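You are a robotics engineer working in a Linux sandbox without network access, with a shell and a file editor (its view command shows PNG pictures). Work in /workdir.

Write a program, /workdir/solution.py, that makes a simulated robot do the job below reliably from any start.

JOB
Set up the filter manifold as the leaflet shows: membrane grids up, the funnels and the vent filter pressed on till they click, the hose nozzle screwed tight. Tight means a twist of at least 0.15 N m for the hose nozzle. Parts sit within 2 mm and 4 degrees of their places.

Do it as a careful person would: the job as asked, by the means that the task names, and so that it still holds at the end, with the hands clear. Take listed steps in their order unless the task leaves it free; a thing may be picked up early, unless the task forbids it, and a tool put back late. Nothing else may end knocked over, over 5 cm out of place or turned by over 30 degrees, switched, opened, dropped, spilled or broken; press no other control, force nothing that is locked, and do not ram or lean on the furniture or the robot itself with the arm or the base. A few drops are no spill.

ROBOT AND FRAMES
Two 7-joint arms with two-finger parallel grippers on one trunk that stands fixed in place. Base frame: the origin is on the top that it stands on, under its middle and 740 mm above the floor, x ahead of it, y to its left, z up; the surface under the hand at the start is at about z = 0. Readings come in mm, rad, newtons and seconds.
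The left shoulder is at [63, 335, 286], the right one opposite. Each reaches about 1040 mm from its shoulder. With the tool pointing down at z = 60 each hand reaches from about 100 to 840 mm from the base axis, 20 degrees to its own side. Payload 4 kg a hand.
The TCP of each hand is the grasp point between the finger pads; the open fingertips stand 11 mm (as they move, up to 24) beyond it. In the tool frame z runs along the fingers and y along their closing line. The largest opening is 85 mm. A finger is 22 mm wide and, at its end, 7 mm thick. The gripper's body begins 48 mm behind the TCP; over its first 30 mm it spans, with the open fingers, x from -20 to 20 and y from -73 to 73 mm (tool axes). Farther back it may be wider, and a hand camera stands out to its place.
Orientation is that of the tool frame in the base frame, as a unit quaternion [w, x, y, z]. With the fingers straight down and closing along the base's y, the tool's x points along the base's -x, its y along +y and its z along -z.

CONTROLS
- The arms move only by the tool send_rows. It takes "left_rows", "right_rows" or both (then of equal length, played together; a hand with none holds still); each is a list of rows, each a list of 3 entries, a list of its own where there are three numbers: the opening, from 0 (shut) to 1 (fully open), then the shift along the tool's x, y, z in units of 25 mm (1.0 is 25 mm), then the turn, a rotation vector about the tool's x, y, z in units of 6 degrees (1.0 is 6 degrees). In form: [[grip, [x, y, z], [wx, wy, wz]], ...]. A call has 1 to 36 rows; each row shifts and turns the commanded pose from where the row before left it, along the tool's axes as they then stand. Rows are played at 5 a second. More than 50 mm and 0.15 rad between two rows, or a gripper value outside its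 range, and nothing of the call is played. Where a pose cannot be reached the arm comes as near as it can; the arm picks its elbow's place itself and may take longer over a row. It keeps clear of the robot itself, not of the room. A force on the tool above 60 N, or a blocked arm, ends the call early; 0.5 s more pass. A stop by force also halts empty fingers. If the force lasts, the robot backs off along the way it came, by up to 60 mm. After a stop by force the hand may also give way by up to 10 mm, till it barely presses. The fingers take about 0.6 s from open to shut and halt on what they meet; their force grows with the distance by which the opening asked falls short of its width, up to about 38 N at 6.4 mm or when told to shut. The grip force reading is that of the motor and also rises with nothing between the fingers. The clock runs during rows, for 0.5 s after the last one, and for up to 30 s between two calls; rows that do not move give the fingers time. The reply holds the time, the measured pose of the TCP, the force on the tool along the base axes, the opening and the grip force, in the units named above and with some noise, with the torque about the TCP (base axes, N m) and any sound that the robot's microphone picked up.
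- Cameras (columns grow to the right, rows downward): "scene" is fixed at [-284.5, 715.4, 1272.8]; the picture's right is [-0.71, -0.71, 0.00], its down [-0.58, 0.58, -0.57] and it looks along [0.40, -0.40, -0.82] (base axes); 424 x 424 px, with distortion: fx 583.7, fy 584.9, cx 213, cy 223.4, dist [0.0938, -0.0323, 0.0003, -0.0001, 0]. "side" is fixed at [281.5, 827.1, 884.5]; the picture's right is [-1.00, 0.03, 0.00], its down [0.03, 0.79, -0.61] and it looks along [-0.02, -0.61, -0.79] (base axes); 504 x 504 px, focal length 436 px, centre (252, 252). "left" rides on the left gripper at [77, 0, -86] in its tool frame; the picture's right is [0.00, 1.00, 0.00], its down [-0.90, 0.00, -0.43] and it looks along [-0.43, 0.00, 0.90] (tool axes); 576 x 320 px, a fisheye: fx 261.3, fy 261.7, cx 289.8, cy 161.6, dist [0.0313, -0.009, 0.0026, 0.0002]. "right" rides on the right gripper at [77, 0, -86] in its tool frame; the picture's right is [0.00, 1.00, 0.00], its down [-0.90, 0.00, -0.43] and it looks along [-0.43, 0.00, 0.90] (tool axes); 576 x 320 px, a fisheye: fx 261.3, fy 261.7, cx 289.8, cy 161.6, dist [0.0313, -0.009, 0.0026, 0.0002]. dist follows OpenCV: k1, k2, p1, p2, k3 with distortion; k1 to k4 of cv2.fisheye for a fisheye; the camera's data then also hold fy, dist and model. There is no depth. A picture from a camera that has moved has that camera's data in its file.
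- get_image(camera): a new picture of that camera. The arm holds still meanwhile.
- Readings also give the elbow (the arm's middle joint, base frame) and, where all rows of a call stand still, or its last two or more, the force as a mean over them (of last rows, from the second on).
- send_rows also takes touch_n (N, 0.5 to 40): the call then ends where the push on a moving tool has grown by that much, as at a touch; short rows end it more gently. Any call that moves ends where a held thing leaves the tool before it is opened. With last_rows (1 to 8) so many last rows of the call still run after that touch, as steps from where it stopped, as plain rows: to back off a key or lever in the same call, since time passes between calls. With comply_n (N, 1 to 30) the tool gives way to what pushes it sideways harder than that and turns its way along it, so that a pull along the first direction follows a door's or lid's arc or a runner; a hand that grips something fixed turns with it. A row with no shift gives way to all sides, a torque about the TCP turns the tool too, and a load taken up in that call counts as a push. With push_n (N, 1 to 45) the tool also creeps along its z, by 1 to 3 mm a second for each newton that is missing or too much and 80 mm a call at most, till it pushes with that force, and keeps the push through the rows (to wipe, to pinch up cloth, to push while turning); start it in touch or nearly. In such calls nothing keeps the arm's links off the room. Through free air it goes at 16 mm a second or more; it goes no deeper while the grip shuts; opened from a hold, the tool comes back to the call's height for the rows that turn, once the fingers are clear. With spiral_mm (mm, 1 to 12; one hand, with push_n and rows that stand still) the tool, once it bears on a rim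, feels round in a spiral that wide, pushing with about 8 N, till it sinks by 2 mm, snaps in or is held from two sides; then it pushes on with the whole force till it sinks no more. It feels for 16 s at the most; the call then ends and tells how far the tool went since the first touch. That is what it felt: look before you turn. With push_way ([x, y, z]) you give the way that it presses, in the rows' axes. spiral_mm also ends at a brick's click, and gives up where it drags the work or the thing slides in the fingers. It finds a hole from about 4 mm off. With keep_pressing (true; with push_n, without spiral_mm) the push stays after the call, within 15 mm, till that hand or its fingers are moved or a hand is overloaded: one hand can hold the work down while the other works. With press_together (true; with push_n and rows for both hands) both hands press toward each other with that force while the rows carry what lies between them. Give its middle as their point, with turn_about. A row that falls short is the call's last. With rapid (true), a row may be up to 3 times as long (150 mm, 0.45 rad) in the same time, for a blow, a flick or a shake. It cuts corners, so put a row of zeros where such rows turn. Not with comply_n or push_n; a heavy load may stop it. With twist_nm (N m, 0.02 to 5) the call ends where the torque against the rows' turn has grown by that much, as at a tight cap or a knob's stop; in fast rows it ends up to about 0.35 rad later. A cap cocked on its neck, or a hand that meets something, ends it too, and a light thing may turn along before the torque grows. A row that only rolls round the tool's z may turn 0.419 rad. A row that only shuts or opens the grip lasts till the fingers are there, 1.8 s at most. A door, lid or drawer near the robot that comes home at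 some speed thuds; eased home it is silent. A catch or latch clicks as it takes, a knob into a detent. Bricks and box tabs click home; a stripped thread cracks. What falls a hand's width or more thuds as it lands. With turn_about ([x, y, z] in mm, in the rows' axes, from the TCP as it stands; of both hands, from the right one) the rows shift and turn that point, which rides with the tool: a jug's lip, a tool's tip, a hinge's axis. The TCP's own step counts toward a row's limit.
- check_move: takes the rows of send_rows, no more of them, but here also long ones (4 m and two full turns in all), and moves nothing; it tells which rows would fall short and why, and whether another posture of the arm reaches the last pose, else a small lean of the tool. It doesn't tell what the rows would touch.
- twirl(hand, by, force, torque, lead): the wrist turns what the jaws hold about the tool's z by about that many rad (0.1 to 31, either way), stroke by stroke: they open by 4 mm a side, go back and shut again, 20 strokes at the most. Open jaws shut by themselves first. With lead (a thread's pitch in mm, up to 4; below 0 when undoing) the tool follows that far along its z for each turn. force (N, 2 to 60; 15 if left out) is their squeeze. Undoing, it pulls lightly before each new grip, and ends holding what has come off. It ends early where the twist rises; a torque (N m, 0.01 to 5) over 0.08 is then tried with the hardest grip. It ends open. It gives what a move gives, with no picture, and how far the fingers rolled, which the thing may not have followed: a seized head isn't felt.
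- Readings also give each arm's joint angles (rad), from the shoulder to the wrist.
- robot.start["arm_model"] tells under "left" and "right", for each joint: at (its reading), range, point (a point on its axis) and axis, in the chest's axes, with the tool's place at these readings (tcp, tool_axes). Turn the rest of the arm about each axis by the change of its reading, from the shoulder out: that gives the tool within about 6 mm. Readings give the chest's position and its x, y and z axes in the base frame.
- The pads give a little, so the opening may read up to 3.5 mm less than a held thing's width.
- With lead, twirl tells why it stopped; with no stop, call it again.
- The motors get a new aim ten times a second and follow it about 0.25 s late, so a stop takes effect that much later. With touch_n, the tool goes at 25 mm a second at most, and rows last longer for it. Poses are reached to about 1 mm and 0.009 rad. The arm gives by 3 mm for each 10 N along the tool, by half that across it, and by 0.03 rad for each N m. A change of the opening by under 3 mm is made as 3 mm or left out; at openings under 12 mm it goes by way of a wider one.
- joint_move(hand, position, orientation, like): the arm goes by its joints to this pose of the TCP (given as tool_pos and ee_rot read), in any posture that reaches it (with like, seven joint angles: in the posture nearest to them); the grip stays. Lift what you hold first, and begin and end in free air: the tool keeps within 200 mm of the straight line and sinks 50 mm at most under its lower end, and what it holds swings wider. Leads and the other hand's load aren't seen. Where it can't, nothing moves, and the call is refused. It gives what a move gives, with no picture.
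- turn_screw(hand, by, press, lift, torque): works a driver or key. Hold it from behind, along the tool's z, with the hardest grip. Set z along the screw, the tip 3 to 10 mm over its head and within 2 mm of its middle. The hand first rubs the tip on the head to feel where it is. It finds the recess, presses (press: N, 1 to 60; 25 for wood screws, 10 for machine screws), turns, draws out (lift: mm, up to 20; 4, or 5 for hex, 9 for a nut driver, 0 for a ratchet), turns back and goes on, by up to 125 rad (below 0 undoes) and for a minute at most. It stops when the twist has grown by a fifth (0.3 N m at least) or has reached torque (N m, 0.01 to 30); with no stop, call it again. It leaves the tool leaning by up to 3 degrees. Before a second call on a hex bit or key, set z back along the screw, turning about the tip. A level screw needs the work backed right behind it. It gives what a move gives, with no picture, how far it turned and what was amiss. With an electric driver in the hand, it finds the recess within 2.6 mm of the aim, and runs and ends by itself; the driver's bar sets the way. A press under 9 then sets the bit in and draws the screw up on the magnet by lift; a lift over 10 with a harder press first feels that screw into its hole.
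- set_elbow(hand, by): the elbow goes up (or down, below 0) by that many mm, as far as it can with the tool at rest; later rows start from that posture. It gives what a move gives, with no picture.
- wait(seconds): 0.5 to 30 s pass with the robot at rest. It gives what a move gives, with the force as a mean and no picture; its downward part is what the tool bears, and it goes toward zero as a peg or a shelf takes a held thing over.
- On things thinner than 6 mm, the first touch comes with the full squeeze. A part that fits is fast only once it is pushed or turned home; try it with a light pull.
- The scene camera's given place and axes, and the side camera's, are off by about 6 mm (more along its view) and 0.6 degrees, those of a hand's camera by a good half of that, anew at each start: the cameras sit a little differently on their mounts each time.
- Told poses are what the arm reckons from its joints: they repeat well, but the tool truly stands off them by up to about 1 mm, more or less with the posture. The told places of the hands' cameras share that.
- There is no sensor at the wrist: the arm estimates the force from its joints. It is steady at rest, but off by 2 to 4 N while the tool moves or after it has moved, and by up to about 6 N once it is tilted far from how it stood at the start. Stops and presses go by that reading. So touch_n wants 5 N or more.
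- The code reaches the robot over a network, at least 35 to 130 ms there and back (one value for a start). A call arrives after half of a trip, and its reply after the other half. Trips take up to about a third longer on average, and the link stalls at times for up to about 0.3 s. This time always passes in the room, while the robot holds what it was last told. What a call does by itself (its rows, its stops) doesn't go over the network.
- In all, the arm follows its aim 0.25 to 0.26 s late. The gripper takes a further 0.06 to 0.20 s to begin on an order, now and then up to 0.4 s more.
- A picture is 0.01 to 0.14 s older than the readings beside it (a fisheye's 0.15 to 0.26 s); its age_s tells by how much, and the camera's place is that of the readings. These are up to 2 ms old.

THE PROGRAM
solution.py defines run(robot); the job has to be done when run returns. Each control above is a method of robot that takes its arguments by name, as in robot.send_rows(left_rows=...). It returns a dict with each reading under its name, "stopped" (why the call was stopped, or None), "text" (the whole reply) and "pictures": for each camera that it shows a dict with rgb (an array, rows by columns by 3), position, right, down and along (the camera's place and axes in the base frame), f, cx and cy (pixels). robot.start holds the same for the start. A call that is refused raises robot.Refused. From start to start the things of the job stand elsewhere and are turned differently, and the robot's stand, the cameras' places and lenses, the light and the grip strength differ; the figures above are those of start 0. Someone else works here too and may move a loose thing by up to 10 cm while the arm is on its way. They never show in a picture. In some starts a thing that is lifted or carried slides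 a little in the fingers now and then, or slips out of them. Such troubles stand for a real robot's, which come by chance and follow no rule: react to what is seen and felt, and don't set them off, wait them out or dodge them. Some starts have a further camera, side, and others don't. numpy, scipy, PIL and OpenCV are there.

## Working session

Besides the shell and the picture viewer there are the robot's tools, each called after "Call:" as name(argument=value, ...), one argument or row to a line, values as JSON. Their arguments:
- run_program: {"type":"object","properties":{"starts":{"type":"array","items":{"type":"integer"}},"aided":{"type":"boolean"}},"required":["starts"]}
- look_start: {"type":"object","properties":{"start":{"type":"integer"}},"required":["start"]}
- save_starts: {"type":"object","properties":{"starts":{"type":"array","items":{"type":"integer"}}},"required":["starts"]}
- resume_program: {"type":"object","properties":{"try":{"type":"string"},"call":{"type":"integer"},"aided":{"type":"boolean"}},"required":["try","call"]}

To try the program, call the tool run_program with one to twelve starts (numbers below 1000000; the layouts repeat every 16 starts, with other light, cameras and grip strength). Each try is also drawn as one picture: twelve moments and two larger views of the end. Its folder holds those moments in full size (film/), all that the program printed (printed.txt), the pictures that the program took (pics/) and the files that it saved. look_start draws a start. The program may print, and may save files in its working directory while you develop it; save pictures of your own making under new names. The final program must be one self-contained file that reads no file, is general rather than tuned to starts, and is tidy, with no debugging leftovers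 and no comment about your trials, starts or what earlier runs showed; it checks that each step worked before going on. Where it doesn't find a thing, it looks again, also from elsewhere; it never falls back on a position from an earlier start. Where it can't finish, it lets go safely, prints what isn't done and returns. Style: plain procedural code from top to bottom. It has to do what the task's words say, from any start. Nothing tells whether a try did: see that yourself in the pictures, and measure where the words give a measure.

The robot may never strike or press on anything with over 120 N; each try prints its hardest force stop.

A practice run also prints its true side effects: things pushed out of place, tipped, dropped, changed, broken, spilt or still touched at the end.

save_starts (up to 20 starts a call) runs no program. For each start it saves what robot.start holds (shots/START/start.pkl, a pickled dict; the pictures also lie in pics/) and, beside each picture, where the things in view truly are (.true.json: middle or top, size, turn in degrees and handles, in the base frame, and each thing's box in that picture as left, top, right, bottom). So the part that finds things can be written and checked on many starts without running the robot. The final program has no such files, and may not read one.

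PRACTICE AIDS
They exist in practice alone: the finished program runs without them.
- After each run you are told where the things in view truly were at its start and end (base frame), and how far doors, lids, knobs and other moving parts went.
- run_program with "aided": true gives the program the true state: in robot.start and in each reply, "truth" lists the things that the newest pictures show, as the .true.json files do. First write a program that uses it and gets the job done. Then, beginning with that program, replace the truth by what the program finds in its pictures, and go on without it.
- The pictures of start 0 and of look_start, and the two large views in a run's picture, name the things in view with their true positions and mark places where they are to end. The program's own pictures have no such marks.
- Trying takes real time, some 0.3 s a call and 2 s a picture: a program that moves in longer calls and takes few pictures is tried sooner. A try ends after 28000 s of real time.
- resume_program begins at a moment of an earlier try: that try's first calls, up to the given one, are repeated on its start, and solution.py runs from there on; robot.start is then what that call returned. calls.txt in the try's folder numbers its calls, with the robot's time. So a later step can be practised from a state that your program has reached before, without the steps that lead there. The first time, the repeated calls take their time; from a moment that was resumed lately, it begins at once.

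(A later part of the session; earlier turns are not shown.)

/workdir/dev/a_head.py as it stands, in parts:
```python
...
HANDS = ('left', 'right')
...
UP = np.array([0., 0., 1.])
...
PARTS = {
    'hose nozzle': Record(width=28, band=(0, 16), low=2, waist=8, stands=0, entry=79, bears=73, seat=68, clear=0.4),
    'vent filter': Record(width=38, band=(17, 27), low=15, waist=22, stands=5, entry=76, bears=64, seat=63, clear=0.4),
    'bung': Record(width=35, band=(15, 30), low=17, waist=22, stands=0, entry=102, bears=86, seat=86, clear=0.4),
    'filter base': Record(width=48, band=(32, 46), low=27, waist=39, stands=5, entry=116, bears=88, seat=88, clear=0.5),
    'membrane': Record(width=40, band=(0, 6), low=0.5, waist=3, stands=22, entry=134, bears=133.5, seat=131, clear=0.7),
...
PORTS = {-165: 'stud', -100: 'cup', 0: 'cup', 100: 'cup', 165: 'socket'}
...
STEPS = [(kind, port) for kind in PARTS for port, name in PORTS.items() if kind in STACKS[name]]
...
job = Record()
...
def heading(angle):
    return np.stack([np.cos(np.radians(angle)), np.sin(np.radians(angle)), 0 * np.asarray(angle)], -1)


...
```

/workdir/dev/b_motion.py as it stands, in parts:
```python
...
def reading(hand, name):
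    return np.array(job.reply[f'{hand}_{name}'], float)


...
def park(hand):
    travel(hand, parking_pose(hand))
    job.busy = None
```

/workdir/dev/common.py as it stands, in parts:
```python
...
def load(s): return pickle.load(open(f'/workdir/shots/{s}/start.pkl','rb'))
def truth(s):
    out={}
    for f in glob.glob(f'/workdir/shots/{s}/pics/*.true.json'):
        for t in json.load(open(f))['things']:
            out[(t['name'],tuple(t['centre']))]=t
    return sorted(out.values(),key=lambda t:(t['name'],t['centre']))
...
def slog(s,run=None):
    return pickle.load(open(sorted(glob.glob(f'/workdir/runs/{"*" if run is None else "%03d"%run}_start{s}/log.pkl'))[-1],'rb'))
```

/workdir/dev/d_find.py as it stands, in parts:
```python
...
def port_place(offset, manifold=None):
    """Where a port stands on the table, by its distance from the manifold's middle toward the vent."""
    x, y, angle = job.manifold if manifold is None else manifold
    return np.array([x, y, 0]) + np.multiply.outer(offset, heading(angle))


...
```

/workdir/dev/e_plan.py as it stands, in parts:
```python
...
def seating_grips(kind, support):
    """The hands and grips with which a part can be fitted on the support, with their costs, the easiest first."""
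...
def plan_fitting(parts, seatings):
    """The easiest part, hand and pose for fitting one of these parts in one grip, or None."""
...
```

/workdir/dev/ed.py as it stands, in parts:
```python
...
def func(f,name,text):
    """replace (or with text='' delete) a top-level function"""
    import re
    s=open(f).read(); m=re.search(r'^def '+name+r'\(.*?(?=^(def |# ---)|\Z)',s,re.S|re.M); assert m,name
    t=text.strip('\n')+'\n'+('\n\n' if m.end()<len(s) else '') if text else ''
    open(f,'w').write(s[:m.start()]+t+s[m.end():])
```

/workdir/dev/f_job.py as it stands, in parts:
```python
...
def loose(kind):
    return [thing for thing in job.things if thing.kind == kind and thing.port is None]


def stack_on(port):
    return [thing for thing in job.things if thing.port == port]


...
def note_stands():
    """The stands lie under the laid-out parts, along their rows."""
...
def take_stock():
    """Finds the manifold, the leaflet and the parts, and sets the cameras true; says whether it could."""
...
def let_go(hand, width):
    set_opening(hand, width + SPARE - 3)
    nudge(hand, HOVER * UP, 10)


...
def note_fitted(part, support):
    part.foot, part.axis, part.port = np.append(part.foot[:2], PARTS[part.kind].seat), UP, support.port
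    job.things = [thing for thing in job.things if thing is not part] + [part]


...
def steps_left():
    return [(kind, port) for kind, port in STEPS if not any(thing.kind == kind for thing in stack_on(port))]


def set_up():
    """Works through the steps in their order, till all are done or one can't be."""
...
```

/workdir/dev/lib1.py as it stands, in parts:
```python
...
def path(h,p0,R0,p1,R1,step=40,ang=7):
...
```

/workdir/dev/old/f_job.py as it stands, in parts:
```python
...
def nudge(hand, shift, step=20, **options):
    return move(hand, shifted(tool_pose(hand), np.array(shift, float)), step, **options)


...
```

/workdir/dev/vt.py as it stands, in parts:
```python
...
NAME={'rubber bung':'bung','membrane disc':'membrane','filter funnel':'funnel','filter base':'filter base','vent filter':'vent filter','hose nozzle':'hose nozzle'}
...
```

```bash
cd /workdir/dev && sed -n 300,600p f_job.py; cat hook.py build.sh digest.py sh.py vt.py
```

```text
    foot, axis = held_place(view.pose, hold)
    pivot = tool + (fingertip(view.width) - 6) * axes[:, 2]
    slides = grid(np.arange(-12, 13), [-1, 0, 1], np.arange(-12, 19, 1.5)) @ axes.T
    guesses = []
    for swing in range(-36, 37, 3):
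        turn = Rotation.from_rotvec(swing * axes[:, 1], degrees=True)
        feet = pivot + turn.apply(foot - pivot) + slides
        scores = edge_match([view], kind, feet, turn.apply(axis))
        guesses.append((scores.max(), feet[scores.argmax()], turn.apply(axis)))
    turns = np.array([1.5 * axes[:, 0], 2 * axes[:, 1]])
    shifts = np.array([2 * axes[:, 0], axes[:, 1], 6 * unit(foot - view.eye[0])])
    fits = [refine([view], kind, foot, axis, (axes * [1, 0.5, 0.3]).T, turns / 2)]
    fits += [refine([view], kind, *guess[1:], shifts, turns) for guess in sorted(guesses, key=lambda guess: -guess[0])[:4]]
    scores = np.array([edge_match([view], kind, foot[None], axis)[0] + share for foot, axis, share in fits]) / 2
    scores[0] += 0.04
    foot, axis, _ = fits[scores.argmax()]
    say('  hold', (foot - tool) @ axes - hold[0], np.degrees(axis @ axes - hold[1]), scores[0], scores[1:].max(), view.width, held_error(kind, foot, axis))  #D
    return ((foot - tool) @ axes, axis @ axes) if scores.max() > 0.3 else None


def take_over(plan):
    """The other hand takes hold of the part that is held out to it; says whether it has it."""
    giver, taker, kind = plan.hand, OTHER[plan.hand], plan.part.kind
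    planned_foot, planned_axis = held_place(plan.meeting[0], plan.hold)
    plan.hold = measure_hold(look(giver), kind, plan.hold) or plan.hold
    foot, axis = held_place(tool_pose(giver), plan.hold)
    turn = Rotation.from_rotvec(np.cross(planned_axis, axis)).as_matrix()
    goal = pose_of(foot + turn @ (plan.meeting[1][:3] - planned_foot), turn @ axes_of(plan.meeting[1]))
    set_opening(taker, plan.width + 10)
    if not swing_to(taker, shifted(goal, -90 * axes_of(goal)[:, 2])):
        return False
    stopped = move(taker, shifted(goal, -60 * axes_of(goal)[:, 2])) or move(taker, goal, 5, touch_n=10)
    if stopped or settle(taker, goal):
        say('  TAKER STOPPED', gap_to(taker, goal), job.reply['stopped'])  #D
        return False
    hold = hold_of(taker, foot, axis)
    set_opening(taker, 0)
    say('  taken', reading(taker, 'grip_width'), reading(taker, 'force'), reading(giver, 'grip_width'))  #D
    if holds(taker, plan.width):
        plan.hand, plan.hold, plan.meeting = taker, hold, None
    return plan.hand == taker


def hand_over(plan):
    """Passes the held part to the other hand and brings both arms back; says whether the other hand has it."""
    move(plan.hand, overhead(tool_pose(plan.hand), SWING_HEIGHT), 25)
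    taken = swing_to(plan.hand, plan.meeting[0]) and holds(plan.hand, plan.width) and take_over(plan)
    job.busy, idle = plan.hand, OTHER[plan.hand]
    job.lost_at = reading(plan.hand, 'tool_pos')
    set_opening(idle, plan.width + 10)
    nudge(idle, -110 * axes_of(tool_pose(idle))[:, 2], 10)
    swing_to(idle, parking_pose(idle))
    swing_to(plan.hand, np.array([330, SIDE[plan.hand] * 100, SWING_HEIGHT, bearing(plan.hand, MEETING), 0, 0]))
    return taken and holds(plan.hand, plan.width)


# ---------------------------------------------------------------- fitting

def carry(plan, goal):
    """Takes the held part to the pose by the lowest way that is clear; gives why it was stopped, or None."""
    hand, hull = plan.hand, hull_of(plan.part.kind, *plan.hold)[::3]
    spheres = np.vstack([hand_spheres(plan.width, 0), np.column_stack([hull, np.zeros(len(hull))])])
    for height in range(100, TRAVEL_HEIGHT, 25):
        way = crossing(hand, overhead(tool_pose(hand), height)[-1], overhead(goal, height)[-1])
        points = placed(spheres, way)
        room = np.minimum(room_round(points), points[..., 2] - 68) - spheres[:, 3]
        if room.min() > 12 and strain_of(hand, way).max() < 1:
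            say('  carry', height)  #D
            return travel(hand, goal, height)
    return travel(hand, goal)


def measure_support(view, kind, hold, support):
    """Where the support's axis is seen past the held part; None if the support isn't as it should be."""
    rings = hull_of(kind, *held_place(view.pose, hold)).reshape(-1, 24, 3)
    view = without(view, [np.vstack(pair) for pair in zip(rings, rings[1:])], 3)
    _, foot = best_near([view], support.kind, support.foot, UP, 4, 0.5)
    foot, _, share = refine([view], support.kind, foot, UP, np.diag([1, 1, 0.2]))
    say('  support', support.kind, foot - support.foot, share)  #D
    if share < 0.4 or kind == 'funnel' and grid_shows(view, np.append(foot[:2], PARTS['membrane'].seat + 6), UP) is False:
        return None
    return foot


def line_up(plan, support):
    """Carries the part to just over its support; gives the pose at which it will bear, or None."""
    hand, kind, part = plan.hand, plan.part.kind, PARTS[plan.part.kind]
    rise = part.entry - part.bears
    for _ in range(4):
        grip = grip_for(plan.hold)
        cost, goal = best_seating(hand, kind, grip, support)
        if np.isinf(cost):
            return None
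        stopped = carry(plan, shifted(goal, (rise + 45) * UP - 25 * (grip[4] > -15) * heading(goal[3])))
        if not holds(hand, plan.width):
            return None
        if stopped: say('  CARRY', stopped, gap_to(hand, goal), joints_of(hand))  #D
        view = None if stopped else look(hand)
        hold = view and measure_hold(view, kind, plan.hold)
        if hold and angle_between(hold[1], plan.hold[1]) > 6:
            plan.hold = hold
            continue
        foot = measure_support(view, kind, hold, support) if hold else None
        if foot is not None:
            plan.hold, support.foot = hold, np.append(foot[:2], support.foot[2])
            exact = poses_for(grip_for(hold), np.append(foot[:2], part.bears), UP, goal[3] - grip[3])
            stopped = move(hand, shifted(exact, (rise + 25) * UP)) or settle(hand, shifted(exact, (rise + 4) * UP))
            if not stopped and np.abs(gap_to(hand, shifted(exact, (rise + 4) * UP))).max() < 1.5:
                return exact
            say('  LINE UP', stopped, gap_to(hand, exact), joints_of(hand))  #D
            nudge(hand, 30 * UP, 10)
        job.refused.append((hand, goal))
    return None


def insert(plan, support):
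    """Lowers the part into its support, feeling round if it lands on the rim; says whether it is in."""
    hand, part, job.clicked = plan.hand, PARTS[plan.part.kind], False
    allowed = np.clip((part.entry - part.bears) * 0.6, 2.5, 6)
    for _ in range(3):
        goal = line_up(plan, support)
        if goal is None:
            return False
        if lower_onto(hand, goal) > allowed and plan.part.kind != 'membrane' and holds(hand, plan.width):
            send(hand, still_rows(hand, 3), push_n=9, spiral_mm=4, push_way=(-axes_of(tool_pose(hand))[2]).tolist())
            say('  spiral', -gap_to(hand, goal), reading(hand, 'force') - job.rest_force, job.clicked)  #D
        if job.clicked or -gap_to(hand, goal)[2] < allowed:
            return True
        nudge(hand, 30 * UP, 5)
    return False


def press_home(hand):
    """Presses down in short steps till the part clicks, and takes the push back."""
    for _ in range(20):
        if job.clicked or push_of(hand) > 35:
            break
        nudge(hand, -1.2 * UP)
    say('  pressed', _, push_of(hand), job.clicked)  #D
    ease_off(hand)


def press_with_fingertips(hand, kind):
    """Presses on the top of a part that the fingers have just let go of."""
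    set_opening(hand, 2 * RIMS[kind] - 7)
    lower_onto(hand, shifted(tool_pose(hand), -HOVER * UP))
    press_home(hand)
    job.opening[hand] = PARTS[kind].width + SPARE
    nudge(hand, 40 * UP, 10)


def screw_home(plan):
    """Turns the held part clockwise, stroke by stroke, over its whole thread and till three strokes
    in a row meet the twist; says whether they did."""
    hand, grip, start = plan.hand, grip_for(plan.hold), tool_pose(plan.hand)
    stroke = poses_for(grip, held_place(start, plan.hold)[0], UP, start[3] - grip[3] - np.arange(0, STROKE + 1, 5))
    tight = 0
    log = ''  #D
    for turned in range(STROKE, 2 * THREAD, STROKE):
        tight = tight + 1 if send(hand, rows_to(hand, stroke[2], 10, 1.5), twist_nm=TWIST) else 0
        log += str(tight)  #D
        move(hand, stroke[3:])
        if tight >= 3 and turned >= THREAD:
            say('  screwed', log)  #D
            return True
        set_opening(hand, plan.width + 9)
        move(hand, stroke[::-1])
        move(hand, stroke[0])
        set_opening(hand, 0)
    say('  NOT SCREWED', log)  #D
    return False


def sits_on(part, support):
    offset = part.foot - np.append(support.foot[:2], PARTS[part.kind].seat)
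    return np.linalg.norm(offset[:2]) < 4 and abs(offset[2]) < 1.5 and angle_between(part.axis, UP) < 3


def note_fitted(part, support):
    part.foot, part.axis, part.port = np.append(part.foot[:2], PARTS[part.kind].seat), UP, support.port
    job.things = [thing for thing in job.things if thing is not part] + [part]


def check_seat(hand, kind, support, firm):
    """Looks at the part that has been let go, and again from two sides if in doubt. It is noted as
    fitted if it has clicked, or if it is firm and sits in its place."""
    view, seat = look(hand), np.append(support.foot[:2], PARTS[kind].seat)
    _, foot = best_near([view], kind, seat, UP, 4, 0.5)
    shifts = np.vstack([1.5 * np.eye(3)[:2], 6 * unit(seat - view.place)])
    foot, axis, share = refine([view], kind, foot, UP, shifts, 3 * np.eye(3)[:2])
    say('  seat', foot - seat, angle_between(axis, UP), share, held_error(kind, foot, axis))  #D
    part = Record(kind=kind, foot=foot, axis=axis)
    if kind == 'membrane':
        turn_grid_up([view], part)
    if kind in RIMS and job.clicked or firm and share > 0.55 and sits_on(part, support):
        note_fitted(part, support)
    else:
        review_seat(kind, support, firm)


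def review_seat(kind, support, firm):
    job.lost_at = np.append(support.foot[:2], PARTS[kind].seat + middle_of(kind))
    part = examine(kind, job.lost_at)
    if part and firm and sits_on(part, support):
        note_fitted(part, support)


def review_port(port):
    """Makes sure of what a part is to be fitted on."""
    *under, top = stack_on(port)
    if under:
        forget(top)
        review_seat(top.kind, under[-1], True)
    else:
        find_manifold_again()


def fit_part(kind, port):
    """One try at fitting a part of this kind on the port, or at getting one to lie so that it can be."""
    support = [thing for thing in stack_on(port) if thing.kind != 'membrane'][-1]
    parts, seatings = loose(kind), seating_grips(kind, support)
    plan = plan_fitting(parts, seatings) or plan_passing(parts[-1], seatings)
    say(kind, port, plan and plan.note, 't', job.reply['time_s'])  #D
    if plan is None:
        plan, job.refused = plan_clearing(parts[-1]), []
        say('  CLEARING', plan and plan.note)  #D
        if plan is None:
            forget(parts[-1])
        elif pick_up(plan):
            put_down(plan, False)
        return
    if not pick_up(plan):
        return
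    if not ((plan.meeting is None or hand_over(plan)) and insert(plan, support)):
        if reading(plan.hand, 'grip_width') > 4:
            put_down(plan, plan.meeting is None)
            review_port(port)
        return
    hand, firm = plan.hand, kind not in RIMS
    if kind in RIMS:
        press_home(hand)
    ease_off(hand)
    if kind == 'hose nozzle':
        firm = screw_home(plan)
    let_go(hand, plan.width)
    if kind in RIMS and not job.clicked:
        press_with_fingertips(hand, kind)
    check_seat(hand, kind, support, firm)


def steps_left():
    return [(kind, port) for kind, port in STEPS if not any(thing.kind == kind for thing in stack_on(port))]


def set_up():
    """Works through the steps in their order, till all are done or one can't be."""
    tries = dict.fromkeys(STEPS, 0)
    while steps_left():
        kind, port = steps_left()[0]
        if tries[kind, port] >= 10:
            return
        if missing(kind):
            search_for(kind)
        if loose(kind):
            fit_part(kind, port)
        tries[kind, port] += 1 if loose(kind) or not missing(kind) else 2


def run(robot):
    vars(job).update(robot=robot, reply=robot.start, busy='right', clicked=False, things=[], stands=[], refused=[],
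                     opening={hand: 85 for hand in HANDS}, mount={hand: np.zeros(6) for hand in HANDS},
                     lost_at=np.zeros(3))
    if take_stock():
        set_up()
    park(job.busy)
    for kind, port in steps_left():
        print(f'Not done: the {kind} on the port at {port} mm.')


# ---- development harness ----
import pickle as _pickle, time as _time, traceback as _tb, types as _types
_LOG = []
def _wrap(robot):
    proxy = _types.SimpleNamespace(start=robot.start, Refused=robot.Refused)
    def make(name):
        def call(**k):
            r = getattr(robot, name)(**k)
            who = [f.name + ':' + str(f.lineno) for f in _tb.extract_stack()[:-1] if f.filename == __file__]
            _LOG.append((name, k, r, who))
            return r
        return call
    for n in ('send_rows', 'get_image', 'check_move', 'twirl', 'joint_move', 'set_elbow', 'wait'):
        setattr(proxy, n, make(n))
    return proxy
def _fmt(x):
    if isinstance(x, list) or isinstance(x, np.ndarray) and x.ndim: return '[' + ' '.join(_fmt(v) for v in x) + ']'
    if isinstance(x, (float, np.floating, np.ndarray)): return ('%.2f' if abs(x) < 1 else '%.1f') % x
    if isinstance(x, dict): return ' '.join(k[0] + _fmt(v) for k, v in x.items())
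    if isinstance(x, tuple): return ' '.join(_fmt(v) for v in x)
    return str(x)
_SAID = []
def say(*a): _SAID.append(f'{len(_LOG):4d} ' + _fmt(a))
def joints_of(hand): return np.degrees(reading(hand, 'joint angles')).round().astype(int)
def held_error(kind, foot, axis):
    T = next((l[2].get('truth') for l in _LOG[::-1] if l[0] == 'get_image'), None)
    T = [t for t in T or [] if kind in t['name']]
    if not T: return ''
    c = foot + axis * max(z for r, z in SHAPES[kind].outline) / 2
    t = min(T, key=lambda t: np.linalg.norm(c - t['centre']))
    return ('err', np.round(c - t['centre'], 1), 'tilt', round(angle_between(axis, UP)), t['tilt'])
_run = run
def run(robot):
    t = _time.process_time()
    _LOG.clear(); _SAID.clear(); _LOG.append(('start', {}, robot.start, []))
    try:
        _run(_wrap(robot))
    finally:
        open('said.txt', 'w').write('\n'.join(_SAID) + '\n')
        _pickle.dump(_LOG, open('log.pkl', 'wb'))
        print('calls', len(_LOG), 'pics', sum(l[0] == 'get_image' for l in _LOG), 'cpu', round(_time.process_time() - t))
#!/bin/bash
cd /workdir/dev
if [ "$1" = final ]; then cat a_head.py b_motion.py c_vision.py d_find.py e_plan.py f_job.py | grep -v '#D$' > ../solution.py
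else cat a_head.py b_motion.py c_vision.py d_find.py e_plan.py f_job.py hook.py $1 > ../solution.py; fi
python3 -m py_compile ../solution.py && wc -l ../solution.py
import sys,glob,re
for f in sorted(sum([glob.glob(f'/workdir/runs/{a}*/said.txt') for a in sys.argv[1:]],[])):
    print('==',f.split('/')[-2]); head=None; first=None
    for l in open(f):
        l=l.rstrip(); w=l.split(); 
        if len(w)<2: continue
        n=[float(x) for x in re.findall(r'-?\d+\.?\d*',l[4:])]
        if first is None: first=w[0]
        if l[5]!=' ': 
            head=l
            if 'None' in l: print(l); head=None
            continue
        k=w[1]; show=True
        if k=='noted': show=w[0]!=first
        elif k=='sight': show=max(map(abs,n[3:5]))>4.5 or n[6]<.5
        elif k=='hold': show=max(map(abs,n[0:3]))>2.5 or abs(n[3])>3.5 or n[6]<.4 or (len(n)>11 and max(map(abs,n[9:12]))>1.9)
        elif k=='support': show=max(map(abs,n[0:2]))>3 or n[4]<.5
        elif k=='lowered': show=abs(n[2])>1.9
        elif k=='seat': show=abs(n[2])>1.2 or n[3]>3 or n[4]<.6 or max(map(abs,n[0:2]))>3.5
        elif k in('shut','press'): show=False
        if show:
            if head: print(head); head=None
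            print(l[:170])
from vt import *
L=getlog(sys.argv[1]); a,b=int(sys.argv[2]),int(sys.argv[3])
for i in range(a,min(b+1,len(L))):
    n,k,r,who=L[i]
    h=k.get('hand') or k.get('camera') or ('left' if 'left_rows' in k else 'right')
    w='>'.join(x.split(':')[0] for x in who[2:] if x.split(':')[0] not in('send','call','run','fit_part'))
    if n=='get_image': print(i,'image',h,w); continue
    job.reply=r; rows=k.get(h+'_rows',[])
    ex=[l[:110] for l in r['text'].split('\n') if not l.startswith(('left','right','chest','time_s'))]
    f=lambda x,d=1:' '.join(f'{v:.{d}f}' for v in np.atleast_1d(x))
    print(i,h[0],w,len(rows),'|',f(tool_pose(h)),'| F',f(reading(h,'force')),'| w',f(reading(h,'grip_width')),f(reading(h,'gripper_force'),0),*(['| J',f(np.degrees(reading(h,'joint angles')),0)] if len(sys.argv)>4 else []),*ex)
import sys,types,time
from common import *
M=types.ModuleType('m')
for f in ('a_head','b_motion','c_vision','d_find','e_plan','f_job'):
    if os.path.exists(f'/workdir/dev/{f}.py'): exec(compile(open(f'/workdir/dev/{f}.py').read(),f,'exec'),M.__dict__)
globals().update({k:v for k,v in M.__dict__.items() if not k.startswith('__')})
np.set_printoptions(precision=2,suppress=True,linewidth=200)
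job.mount={h:np.zeros(6) for h in HANDS}
NAME={'rubber bung':'bung','membrane disc':'membrane','filter funnel':'funnel','filter base':'filter base','vent filter':'vent filter','hose nozzle':'hose nozzle'}
def mkview(L,i):
    l=L[i]; h=l[1]['camera']; r=next(x[2] for x in L[i::-1] if h+'_tool_pos' in x[2])
    v=view_of(l[2]['pictures'][h],h,pose_of(np.array(r[h+'_tool_pos'],float),Rotation.from_quat(np.roll(r[h+'_ee_rot'],-1)).as_matrix()),r[h+'_grip_width'])
    v.truth=l[2].get('truth'); v.raw=l[2]['pictures'][h]['rgb']; v.i=i; return v
def views_of(L): return [mkview(L,i) for i,l in enumerate(L) if l[0]=='get_image']
def draw(v,items,z=3,half=None,mask=True):
    im=v.raw.astype(np.float32)
    if mask: im=im*np.where(v.free,1,.7)[...,None]+np.where(v.free,0,40)[...,None]*[1,0,1]
    im=np.ascontiguousarray(cv2.resize(im,None,fx=z,fy=z,interpolation=cv2.INTER_CUBIC).clip(0,255).astype(np.uint8))
    for k,f,a in items:
        p,n=edges_of(v,k,f,a); uv=(project(v,f+p)+.5)*z-.5
        for q in uv: cv2.circle(im,tuple(int(c) for c in np.rint(q)),1,(0,255,0),-1)
    if half:
        c=np.rint(uv.mean(0)).astype(int) if len(items)==1 else np.rint((project(v,items[0][1])+.5)*z).astype(int); im=np.pad(im,((half,half),(half,half),(0,0))); c=np.clip(c,0,[576*z,320*z]); im=im[c[1]:c[1]+2*half,c[0]:c[0]+2*half]
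    return im
def _say(*a): print(*[np.round(x,2) if isinstance(x,(float,np.ndarray)) else x for x in a])
M.say=_say
def getlog(run):
    return pickle.load(open(glob.glob(f'/workdir/runs/{run}*/log.pkl')[0],'rb'))
def near_truth(v,kind,p):
    T=[t for t in v.truth or [] if NAME.get(t['name'])==kind]
    return min(T,key=lambda t:np.linalg.norm(np.array(t['centre'])-p)) if T else None
import re
def set_mount(run):
    l=open(glob.glob(f'/workdir/runs/{run}*/said.txt')[0]).read().split('manifold')[1].split('\n')[0]
    n=[float(x) for x in re.findall(r'-?\d+\.?\d*',l)]
    job.manifold=np.array(n[:3]); job.mount={'left':np.array(n[3:9]),'right':np.array(n[9:15])}; job.leaflet=np.array(n[15:18])
def said(run,word):
    return [(int(l[:4])-1,l) for l in open(glob.glob(f'/workdir/runs/{run}*/said.txt')[0]) if word in l]
```

```bash
cd /workdir/dev && cat t9.py t10.py common.py; ls ../runs ../shots | head -80
```

```text
from vt import *
STAND={'filter base':26,'membrane':22,'vent filter':18}
for s in map(int,sys.argv[1:]):
    T=truth(s); m=[t for t in T if 'manif' in t['name']][0]; job.manifold=np.array([*m['centre'][:2],m['yaw']+180])
    V=[l[2]['truth'] for l in slog(s+16,9 if s<8 else 10) if l[0]=='get_image']; lt=[t for v in V for t in v if t['name']=='leaflet'][0]
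    job.leaflet=np.array([*(np.array(lt['centre'])-96.5*heading(lt['yaw']+90))[:2],lt['yaw']+90])
    job.things=[Record(kind=NAME[t['name']],foot=np.array([*t['centre'][:2],PARTS[NAME[t['name']]].stands]),axis=UP,port=None) for t in T if t['name'] in NAME]
    job.stands=[np.array([*t.foot[:2],STAND[t.kind]]) for t in job.things if t.kind in STAND]; job.refused=[]
    job.things+=[Record(kind=k,foot=port_place(o),axis=UP,port=o) for o,k in PORTS.items()]
    out=[]; t0=time.time()
    for k in PARTS:
        for o,pk in PORTS.items():
            if k in STACKS[pk]:
                sup=[t for t in job.things if t.port==o][-1]; parts=[t for t in job.things if t.kind==k and t.port is None]
                p=plan_fitting(parts,sup)
                if p is None: out.append(k[:3]+':NONE'); continue
                out.append(f'{k[:3]}:{p.hand[0]}{p.grip[4]:.0f}/{p.cost:.0f}')
                job.things=[t for t in job.things if t is not p.part]+[Record(kind=k,foot=np.append(sup.foot[:2],PARTS[k].seat),axis=UP,port=o)]
    print(s,*out,round(time.time()-t0))
from vt import *
STAND={'filter base':26,'membrane':22,'vent filter':18}
def setup(s):
    T=truth(s); m=[t for t in T if 'manif' in t['name']][0]; job.manifold=np.array([*m['centre'][:2],m['yaw']+180])
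    V=[l[2]['truth'] for l in slog(s+16,9 if s<8 else 10) if l[0]=='get_image']; lt=[t for v in V for t in v if t['name']=='leaflet'][0]
    job.leaflet=np.array([*(np.array(lt['centre'])-96.5*heading(lt['yaw']+90))[:2],lt['yaw']+90])
    job.things=[Record(kind=NAME[t['name']],foot=np.array([*t['centre'][:2],PARTS[NAME[t['name']]].stands]),axis=UP,port=None) for t in T if t['name'] in NAME]
    job.stands=[np.array([*t.foot[:2],STAND[t.kind]]) for t in job.things if t.kind in STAND]; job.refused=[]
    job.things+=[Record(kind=k,foot=port_place(o),axis=UP,port=o) for o,k in PORTS.items()]
if __name__=='__main__':
  for s in (9,12):
    setup(s); sup=[t for t in job.things if t.port==-165][0]; print(sup.foot)
    for hand in HANDS:
      for lean in (0,-8,8,-16,16,-24,24,-32,32):
        g=grip_on('hose nozzle',lean); spins=np.arange(0,360,15)
        c=costs_of(hand,poses_for(g,np.append(sup.foot[:2],68),UP,spins),28,56,[sup])
        print(hand[0],lean,' '.join('  .' if np.isinf(x) else '%3d'%x for x in c))
import json,pickle,glob,os,numpy as np,cv2
def load(s): return pickle.load(open(f'/workdir/shots/{s}/start.pkl','rb'))
def truth(s):
    out={}
    for f in glob.glob(f'/workdir/shots/{s}/pics/*.true.json'):
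        for t in json.load(open(f))['things']:
            out[(t['name'],tuple(t['centre']))]=t
    return sorted(out.values(),key=lambda t:(t['name'],t['centre']))
def save(name,rgb): cv2.imwrite('/workdir/v/'+name,np.ascontiguousarray(rgb[...,::-1]))
def sheet(run,names,out='a.png',box=(110,320,170,410),z=2,cols=4,flip=True):
    ims=[]
    for n in names:
        d=f'/workdir/runs/{run}/' if '/' not in n else '/workdir/runs/'
        im=pickle.load(open(d+n+'.pkl','rb'))[0]['rgb'][box[0]:box[1],box[2]:box[3]]
        im=np.ascontiguousarray(cv2.resize(im[::-1,::-1] if flip else im,None,fx=z,fy=z,interpolation=cv2.INTER_CUBIC))
        cv2.putText(im,n,(5,15),0,.5,(255,255,0)); ims.append(im)
    while len(ims)%cols: ims.append(ims[0]*0)
    save(out,np.vstack([np.hstack(ims[i:i+cols]) for i in range(0,len(ims),cols)]))
def log(run):
    return pickle.load(open(glob.glob(f'/workdir/runs/{int(run):03d}_*/log.pkl')[0],'rb'))
def pics(run):
    return [(i,list(l[2]['pictures'].values())[0],l) for i,l in enumerate(log(run)) if l[0]=='get_image']
def tile(ims,out='a.png',cols=3,z=1,names=None,box=None,flip=True):
    o=[]
    for i,im in enumerate(ims):
        if box: im=im[box[0]:box[1],box[2]:box[3]]
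        if im.ndim==2: im=np.stack([im]*3,-1)
        im=np.ascontiguousarray(cv2.resize(np.clip(im[::-1,::-1] if flip else im,0,255).astype(np.uint8),None,fx=z,fy=z,interpolation=cv2.INTER_CUBIC))
        cv2.putText(im,str(names[i] if names else i),(3,13),0,.45,(255,255,0)); o.append(im)
    while len(o)%cols: o.append(o[0]*0)
    save(out,np.vstack([np.hstack(o[i:i+cols]) for i in range(0,len(o),cols)]))
def slog(s,run=None):
    return pickle.load(open(sorted(glob.glob(f'/workdir/runs/{"*" if run is None else "%03d"%run}_start{s}/log.pkl'))[-1],'rb'))
../runs:
002_start8
003_start8
004_start8
005_start8
006_start8
007_start8
008_start9
009_start16
009_start17
009_start18
009_start19
009_start20
009_start21
009_start22
009_start23
010_start24
010_start25
010_start26
010_start27
010_start28
010_start29
010_start30
010_start31
011_start32
012_start32
013_start32
013_start41
014_start33
014_start34
014_start35
014_start36
014_start37
014_start38
014_start39
014_start40
015_start40

../shots:
0
1
10
11
12
13
14
15
2
3
4
5
6
7
8
9
```

```bash
cd /workdir/dev && export OMP_NUM_THREADS=1 OPENBLAS_NUM_THREADS=1 && cat > su.py <<'EOF'
from vt import *
_C={}
def setup(s):
    T=truth(s); m=[t for t in T if 'manif' in t['name']][0]; job.manifold=np.array([*m['centre'][:2],m['yaw']+180])
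    if not os.path.exists(f'/tmp/leaf{s}.pkl'):
        V=[l[2]['truth'] for l in slog(s+16,9 if s<8 else 10) if l[0]=='get_image']; lt=[t for v in V for t in v if t['name']=='leaflet'][0]
        pickle.dump(lt,open(f'/tmp/leaf{s}.pkl','wb'))
    lt=pickle.load(open(f'/tmp/leaf{s}.pkl','rb'))
    job.leaflet=np.array([*(np.array(lt['centre'])-96.5*heading(lt['yaw']+90))[:2],lt['yaw']+90])
    job.things=[Record(kind=NAME[t['name']],foot=np.array([*t['centre'][:2],PARTS[NAME[t['name']]].stands]),axis=UP,port=None) for t in T if t['name'] in NAME]
    job.stands=[]; job.refused=[]; note_stands()
    job.things+=[Record(kind=k,foot=port_place(o),axis=UP,port=o) for o,k in PORTS.items()]
def support_for(port): return [t for t in stack_on(port) if t.kind!='membrane'][-1]
EOF
cat > t9.py <<'EOF'
from su import *
for s in map(int,sys.argv[1:]):
    setup(s); out=[]; t0=time.time()
    for k,o in STEPS:
        sup=support_for(o); p=plan_fitting(loose(k),seating_grips(k,sup))
        if p is None: out.append(k[:3]+':NONE'); continue
        out.append(f'{k[:3]}:{p.hand[0]}{p.note[2]:.0f}/{p.note[4]:.0f}')
        p.part.foot=sup.foot.copy(); note_fitted(p.part,sup)
    print(s,*out,round(time.time()-t0))
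EOF
(python3 t9.py 0 1 2 3 4 5 6 7 > /tmp/o1 2>&1 &) ; python3 t9.py 8 9 10 11 12 13 14 15; sleep 5; cat /tmp/o1
```

```text
8 hos:r0/0 ven:l-16/2 bun:l0/0 bun:l-8/1 bun:l-32/4 fil:l0/0 fil:l0/0 fil:l-8/1 mem:r0/0 mem:r0/0 mem:r0/0 fun:l0/0 fun:r-8/1 fun:l24/4 9
9 hos:r-32/5 ven:r16/2 bun:r-16/2 bun:r0/1 bun:r-16/3 fil:l0/1 fil:l0/1 fil:l-4/1 mem:r-16/2 mem:r0/0 mem:r-8/1 fun:r-8/1 fun:r-16/2 fun:r-32/5 9
10 hos:l0/0 ven:l-16/2 bun:r8/1 bun:l-24/2 bun:r24/2 fil:l0/0 fil:l0/0 fil:l0/0 mem:r0/0 mem:r0/0 mem:r0/0 fun:r0/0 fun:l8/1 fun:r-32/4 10
11 hos:l0/0 ven:l-24/3 bun:r-8/2 bun:r-16/3 bun:r24/3 fil:l0/0 fil:l0/1 fil:l-4/1 mem:r0/0 mem:r0/0 mem:r0/0 fun:l8/1 fun:r-16/2 fun:l-16/3 11
12 hos:r-16/2 ven:r8/2 bun:r-16/2 bun:l0/0 bun:r0/0 fil:l16/2 fil:l0/0 fil:l0/0 mem:r-8/1 mem:r0/0 mem:r0/0 fun:r0/0 fun:r-8/1 fun:r-16/2 8
13 hos:l0/0 ven:l-8/1 bun:l0/0 bun:l-8/1 bun:l-32/4 fil:l0/0 fil:l0/0 fil:l-8/1 mem:r0/0 mem:l0/0 mem:l0/1 fun:l0/0 fun:l0/0 fun:l8/2 9
14 hos:r0/0 ven:l-16/2 bun:l0/0 bun:l0/0 bun:l-24/2 fil:l0/0 fil:l0/0 fil:l0/0 mem:r0/0 mem:r0/0 mem:r0/0 fun:l0/1 fun:l0/1 fun:l-16/3 10
15 hos:r0/0 ven:l-24/3 bun:l0/0 bun:l-4/1 bun:l-16/2 fil:l0/0 fil:l0/0 fil:l-8/1 mem:r0/0 mem:r0/0 mem:r0/0 fun:l0/0 fun:l0/0 fun:l16/3 9
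0 hos:r0/0 ven:l-16/2 bun:l-4/1 bun:l-16/2 bun:l-32/4 fil:l0/0 fil:l0/0 fil:l-8/1 mem:r0/0 mem:r0/0 mem:r0/0 fun:l0/0 fun:r-16/2 fun:l-16/2 9
1 hos:l8/2 ven:l-24/2 bun:r-8/1 bun:r0/0 bun:r-8/2 fil:l0/0 fil:l-4/1 fil:l-8/1 mem:r0/0 mem:r0/0 mem:r0/0 fun:r0/0 fun:r-16/2 fun:l24/3 9
2 hos:r0/0 ven:l-16/2 bun:l-8/1 bun:l-24/3 bun:r-32/5 fil:l0/0 fil:l0/0 fil:l0/1 mem:r0/0 mem:r0/0 mem:r0/0 fun:l0/0 fun:l0/0 fun:l0/1 10
3 hos:l16/2 ven:r-16/3 bun:r-8/1 bun:r0/0 bun:l-16/2 fil:l0/0 fil:l0/0 fil:l0/0 mem:r0/0 mem:r0/0 mem:r0/0 fun:r-8/1 fun:r-16/2 fun:r-24/3 9
4 hos:l0/1 ven:l-4/1 bun:l-16/2 bun:l-16/2 bun:r-24/3 fil:l0/0 fil:l0/0 fil:l0/0 mem:r0/0 mem:r0/1 mem:r0/0 fun:l16/2 fun:r-16/2 fun:l-16/3 10
5 hos:l0/0 ven:l-24/3 bun:l-8/1 bun:l-24/2 bun:l-24/3 fil:l0/0 fil:l-4/1 fil:l-16/2 mem:r0/0 mem:r0/0 mem:r0/2 fun:l0/0 fun:l0/0 fun:l-16/3 9
6 hos:r0/0 ven:l-16/2 bun:l-4/1 bun:l-24/3 bun:l-32/4 fil:l0/0 fil:l0/0 fil:l-8/1 mem:r0/0 mem:r0/1 mem:r-8/1 fun:l0/0 fun:l0/0 fun:l16/3 10
7 hos:l0/0 ven:l-16/2 bun:l0/0 bun:l-8/1 bun:l-24/3 fil:l0/0 fil:l-8/1 fil:l-16/2 mem:r0/0 mem:r0/0 mem:r8/2 fun:l0/0 fun:l0/0 fun:l0/1 8
```

```bash
cd /workdir/dev && cat ed.py && cat > /tmp/e2.py <<'EOF'
from ed import *
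f='f_job.py'
func(f,'run','''
def withdraw():
    """Sets down whatever a hand still holds, and takes the arm away from the work."""
    for hand in HANDS:
        width = reading(hand, 'grip_width')
        if job.opening[hand] == 0 and width > 4:
            nudge(hand, (12 - reading(hand, 'tool_pos')[2]) * UP, 5, touch_n=8)
            let_go(hand, width)
    if job.busy:
        park(job.busy)


def run(robot):
    vars(job).update(robot=robot, reply=robot.start, busy='right', clicked=False, things=[], stands=[], refused=[],
                     opening={hand: 85 for hand in HANDS}, mount={hand: np.zeros(6) for hand in HANDS},
                     lost_at=np.zeros(3))
    try:
        if take_stock():
            set_up()
        else:
            print('The manifold was not found.')
    except robot.Refused as reason:
        print(f'The robot refused a call: {reason}')
    withdraw()
    for kind, port in steps_left():
        print(f'Not done: the {kind} on the port at {port} mm from the middle of the manifold.')
''')
EOF
PYTHONPATH=. python3 /tmp/e2.py && ./build.sh
```

```text
def sub(f,a,b,n=1):
    s=open(f).read(); assert s.count(a)==n,(f,a,s.count(a)); open(f,'w').write(s.replace(a,b))
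def func(f,name,text):
    """replace (or with text='' delete) a top-level function"""
    import re
    s=open(f).read(); m=re.search(r'^def '+name+r'\(.*?(?=^(def |# ---)|\Z)',s,re.S|re.M); assert m,name
    t=text.strip('\n')+'\n'+('\n\n' if m.end()<len(s) else '') if text else ''
    open(f,'w').write(s[:m.start()]+t+s[m.end():])
1572 ../solution.py
```

Call:
run_program(
  starts=[42,43,44,45],
  aided=true,
)

```text
start 42: the program ran to its end; ended at 2631 s after 1296 calls; force stops 0; side effects: none; picture: runs/016_start42/film.png
truly, at the start (base frame, mm): steel manifold middle [217.0, 5.0, 51.0], turned -88.0 degrees; rubber bung middle [233.0, 267.0, 15.0], turned -67.0 degrees; rubber bung middle [195.0, 333.0, 15.0], turned -106.0 degrees; rubber bung middle [230.0, 392.0, 15.0], turned -90.0 degrees; filter base middle [325.0, 450.0, 28.0], turned -64.0 degrees; filter base middle [353.0, 391.0, 28.0], turned -64.0 degrees; filter base middle [381.0, 333.0, 28.0], turned -64.0 degrees; membrane disc middle [355.0, -292.0, 25.0], turned -76.0 degrees; membrane disc middle [371.0, -355.0, 25.0], turned -76.0 degrees; membrane disc middle [387.0, -418.0, 25.0], turned -76.0 degrees; filter funnel middle [348.0, -166.0, 34.0], turned -93.0 degrees; filter funnel middle [205.0, -258.0, 34.0], turned -99.0 degrees; filter funnel middle [179.0, -358.0, 34.0], turned -120.0 degrees; vent filter middle [217.0, 455.0, 28.0], turned -79.0 degrees; hose nozzle middle [396.0, -93.0, 21.0], turned -95.0 degrees; leaflet middle [555.0, -37.0, 133.0], turned -83.0 degrees
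truly, at the end (base frame, mm): steel manifold middle [217.0, 5.0, 51.0], turned -87.0 degrees; rubber bung middle [221.0, -96.0, 101.0], turned -158.0 degrees; rubber bung middle [212.0, 104.0, 101.0], turned -160.0 degrees; rubber bung middle [216.0, 5.0, 101.0], turned -129.0 degrees; filter base middle [211.0, 104.0, 111.0], turned 157.0 degrees; filter base middle [216.0, 5.0, 111.0], turned 72.0 degrees; filter base middle [222.0, -96.0, 111.0], turned -46.0 degrees; membrane disc middle [217.0, 4.0, 134.0], turned 2.0 degrees; membrane disc middle [212.0, 104.0, 134.0], turned -18.0 degrees; membrane disc middle [222.0, -97.0, 134.0], turned 54.0 degrees; filter funnel middle [222.0, -96.0, 161.0], turned -93.0 degrees; filter funnel middle [216.0, 5.0, 161.0], turned -144.0 degrees; filter funnel middle [211.0, 104.0, 161.0], turned 60.0 degrees; vent filter middle [209.0, 170.0, 86.0], turned 116.0 degrees; hose nozzle middle [224.0, -160.0, 89.0], turned -35.0 degrees; vent block middle [217.0, 455.0, 9.0], turned -79.0 degrees
solution.py:913: UserWarning: Gimbal lock detected. Setting third angle to zero since it is not possible to uniquely determine all angles.
  meeting = meeting_poses(giver, giving, taking)
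calls 1295 pics 186 cpu 234

start 43: the program ran to its end; ended at 1242 s after 682 calls; force stops 1, the hardest at 60 N; side effects: none; picture: runs/016_start43/film.png
truly, at the start (base frame, mm): steel manifold middle [230.0, -2.0, 51.0], turned -92.0 degrees; rubber bung middle [124.0, 228.0, 15.0], turned -96.0 degrees; rubber bung middle [173.0, 290.0, 15.0], turned -94.0 degrees; rubber bung middle [193.0, 370.0, 15.0], turned -85.0 degrees; filter base middle [327.0, 385.0, 28.0], turned -98.0 degrees; filter base middle [319.0, 320.0, 28.0], turned -98.0 degrees; filter base middle [310.0, 256.0, 28.0], turned -98.0 degrees; membrane disc middle [355.0, -285.0, 25.0], turned -89.0 degrees; membrane disc middle [356.0, -350.0, 25.0], turned -89.0 degrees; membrane disc middle [357.0, -415.0, 25.0], turned -89.0 degrees; filter funnel middle [265.0, -264.0, 34.0], turned -92.0 degrees; filter funnel middle [170.0, -293.0, 34.0], turned -75.0 degrees; filter funnel middle [224.0, -465.0, 34.0], turned -61.0 degrees; vent filter middle [125.0, 453.0, 28.0], turned -93.0 degrees; hose nozzle middle [359.0, -91.0, 21.0], turned -98.0 degrees; leaflet middle [555.0, -97.0, 133.0], turned -75.0 degrees
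truly, at the end (base frame, mm): steel manifold middle [230.0, -2.0, 51.0], turned -92.0 degrees; rubber bung middle [227.0, -102.0, 101.0], turned -73.0 degrees; rubber bung middle [230.0, -2.0, 101.0], turned -71.0 degrees; rubber bung middle [232.0, 98.0, 101.0], turned -163.0 degrees; filter base middle [227.0, -102.0, 111.0], turned 74.0 degrees; filter base middle [233.0, 98.0, 111.0], turned 141.0 degrees; filter base middle [231.0, -2.0, 111.0], turned 1.0 degrees; membrane disc middle [230.0, -2.0, 134.0], turned -92.0 degrees; membrane disc middle [117.0, -29.0, 3.0], turned -143.0 degrees; membrane disc middle [227.0, -102.0, 134.0], turned -147.0 degrees; filter funnel middle [265.0, -264.0, 34.0], turned -92.0 degrees; filter funnel middle [170.0, -293.0, 34.0], turned -75.0 degrees; filter funnel middle [224.0, -465.0, 34.0], turned -61.0 degrees; vent filter middle [235.0, 163.0, 86.0], turned 102.0 degrees; hose nozzle middle [224.0, -167.0, 89.0], turned -174.0 degrees; vent block middle [126.0, 453.0, 9.0], turned -93.0 degrees
Not done: the membrane on the port at 0 mm from the middle of the manifold.
Not done: the membrane on the port at 100 mm from the middle of the manifold.
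Not done: the funnel on the port at -100 mm from the middle of the manifold.
Not done: the funnel on the port at 0 mm from the middle of the manifold.
Not done: the funnel on the port at 100 mm from the middle of the manifold.
calls 683 pics 86 cpu 95

start 44: the program ran to its end; ended at 2306 s after 1164 calls; force stops 0; side effects: none; picture: runs/016_start44/film.png
truly, at the start (base frame, mm): steel manifold middle [231.0, -199.0, 51.0], turned -87.0 degrees; rubber bung middle [358.0, -37.0, 15.0], turned -63.0 degrees; rubber bung middle [227.0, 109.0, 15.0], turned -73.0 degrees; rubber bung middle [127.0, 139.0, 15.0], turned -91.0 degrees; filter base middle [319.0, 236.0, 28.0], turned -54.0 degrees; filter base middle [357.0, 184.0, 28.0], turned -54.0 degrees; filter base middle [396.0, 132.0, 28.0], turned -54.0 degrees; membrane disc middle [381.0, -482.0, 25.0], turned -53.0 degrees; membrane disc middle [420.0, -534.0, 25.0], turned -53.0 degrees; membrane disc middle [459.0, -585.0, 25.0], turned -53.0 degrees; filter funnel middle [260.0, -467.0, 34.0], turned -104.0 degrees; filter funnel middle [137.0, -504.0, 34.0], turned -65.0 degrees; filter funnel middle [150.0, -644.0, 34.0], turned -102.0 degrees; vent filter middle [220.0, 297.0, 28.0], turned -108.0 degrees; hose nozzle middle [324.0, -320.0, 21.0], turned -81.0 degrees; leaflet middle [574.0, -158.0, 133.0], turned -74.0 degrees
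truly, at the end (base frame, mm): steel manifold middle [231.0, -199.0, 51.0], turned -87.0 degrees; rubber bung middle [231.0, -199.0, 101.0], turned -87.0 degrees; rubber bung middle [236.0, -300.0, 101.0], turned -55.0 degrees; rubber bung middle [226.0, -99.0, 101.0], turned -47.0 degrees; filter base middle [225.0, -99.0, 111.0], turned 173.0 degrees; filter base middle [231.0, -198.0, 111.0], turned 174.0 degrees; filter base middle [236.0, -300.0, 111.0], turned -99.0 degrees; membrane disc middle [231.0, -199.0, 134.0], turned 55.0 degrees; membrane disc middle [236.0, -300.0, 134.0], turned 37.0 degrees; membrane disc middle [435.0, -617.0, 8.0], turned -92.0 degrees; filter funnel middle [260.0, -467.0, 34.0], turned -104.0 degrees; filter funnel middle [137.0, -504.0, 34.0], turned -65.0 degrees; filter funnel middle [150.0, -644.0, 34.0], turned -102.0 degrees; vent filter middle [222.0, -35.0, 86.0], turned -109.0 degrees; hose nozzle middle [239.0, -364.0, 89.0], turned -111.0 degrees; membrane rest middle [420.0, -534.0, 11.0], turned -53.0 degrees
Not done: the filter base on the port at 0 mm from the middle of the manifold.
Not done: the membrane on the port at 0 mm from the middle of the manifold.
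Not done: the membrane on the port at 100 mm from the middle of the manifold.
Not done: the funnel on the port at -100 mm from the middle of the manifold.
Not done: the funnel on the port at 0 mm from the middle of the manifold.
Not done: the funnel on the port at 100 mm from the middle of the manifold.
calls 1164 pics 160 cpu 208

start 45: the program ran to its end; ended at 1463 s after 770 calls; force stops 0; side effects: none; picture: runs/016_start45/film.png
truly, at the start (base frame, mm): steel manifold middle [259.0, 212.0, 51.0], turned -95.0 degrees; rubber bung middle [258.0, 469.0, 15.0], turned -117.0 degrees; rubber bung middle [123.0, 439.0, 15.0], turned -104.0 degrees; rubber bung middle [185.0, 603.0, 15.0], turned -96.0 degrees; filter base middle [328.0, 649.0, 28.0], turned -72.0 degrees; filter base middle [348.0, 588.0, 28.0], turned -72.0 degrees; filter base middle [368.0, 526.0, 28.0], turned -72.0 degrees; membrane disc middle [388.0, -59.0, 25.0], turned -100.0 degrees; membrane disc middle [376.0, -123.0, 25.0], turned -100.0 degrees; membrane disc middle [365.0, -187.0, 25.0], turned -100.0 degrees; filter funnel middle [109.0, -8.0, 34.0], turned -81.0 degrees; filter funnel middle [160.0, -112.0, 34.0], turned -88.0 degrees; filter funnel middle [296.0, -272.0, 34.0], turned -71.0 degrees; vent filter middle [97.0, 669.0, 28.0], turned -107.0 degrees; hose nozzle middle [408.0, 138.0, 21.0], turned -82.0 degrees; leaflet middle [568.0, 139.0, 133.0], turned -87.0 degrees
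truly, at the end (base frame, mm): steel manifold middle [259.0, 211.0, 51.0], turned -95.0 degrees; rubber bung middle [259.0, 211.0, 101.0], turned -153.0 degrees; rubber bung middle [267.0, 311.0, 101.0], turned -155.0 degrees; rubber bung middle [251.0, 112.0, 101.0], turned -95.0 degrees; filter base middle [268.0, 311.0, 111.0], turned -53.0 degrees; filter base middle [259.0, 211.0, 111.0], turned 108.0 degrees; filter base middle [250.0, 112.0, 111.0], turned -136.0 degrees; membrane disc middle [259.0, 211.0, 134.0], turned -40.0 degrees; membrane disc middle [251.0, 112.0, 134.0], turned -35.0 degrees; membrane disc middle [268.0, 311.0, 134.0], turned -6.0 degrees; filter funnel middle [259.0, 211.0, 161.0], turned -30.0 degrees; filter funnel middle [250.0, 112.0, 161.0], turned -87.0 degrees; filter funnel middle [268.0, 311.0, 161.0], turned -178.0 degrees; vent filter middle [272.0, 376.0, 86.0], turned -62.0 degrees; hose nozzle middle [246.0, 47.0, 89.0], turned -156.0 degrees; vent block middle [97.0, 668.0, 9.0], turned -107.0 degrees
calls 770 pics 106 cpu 115
```

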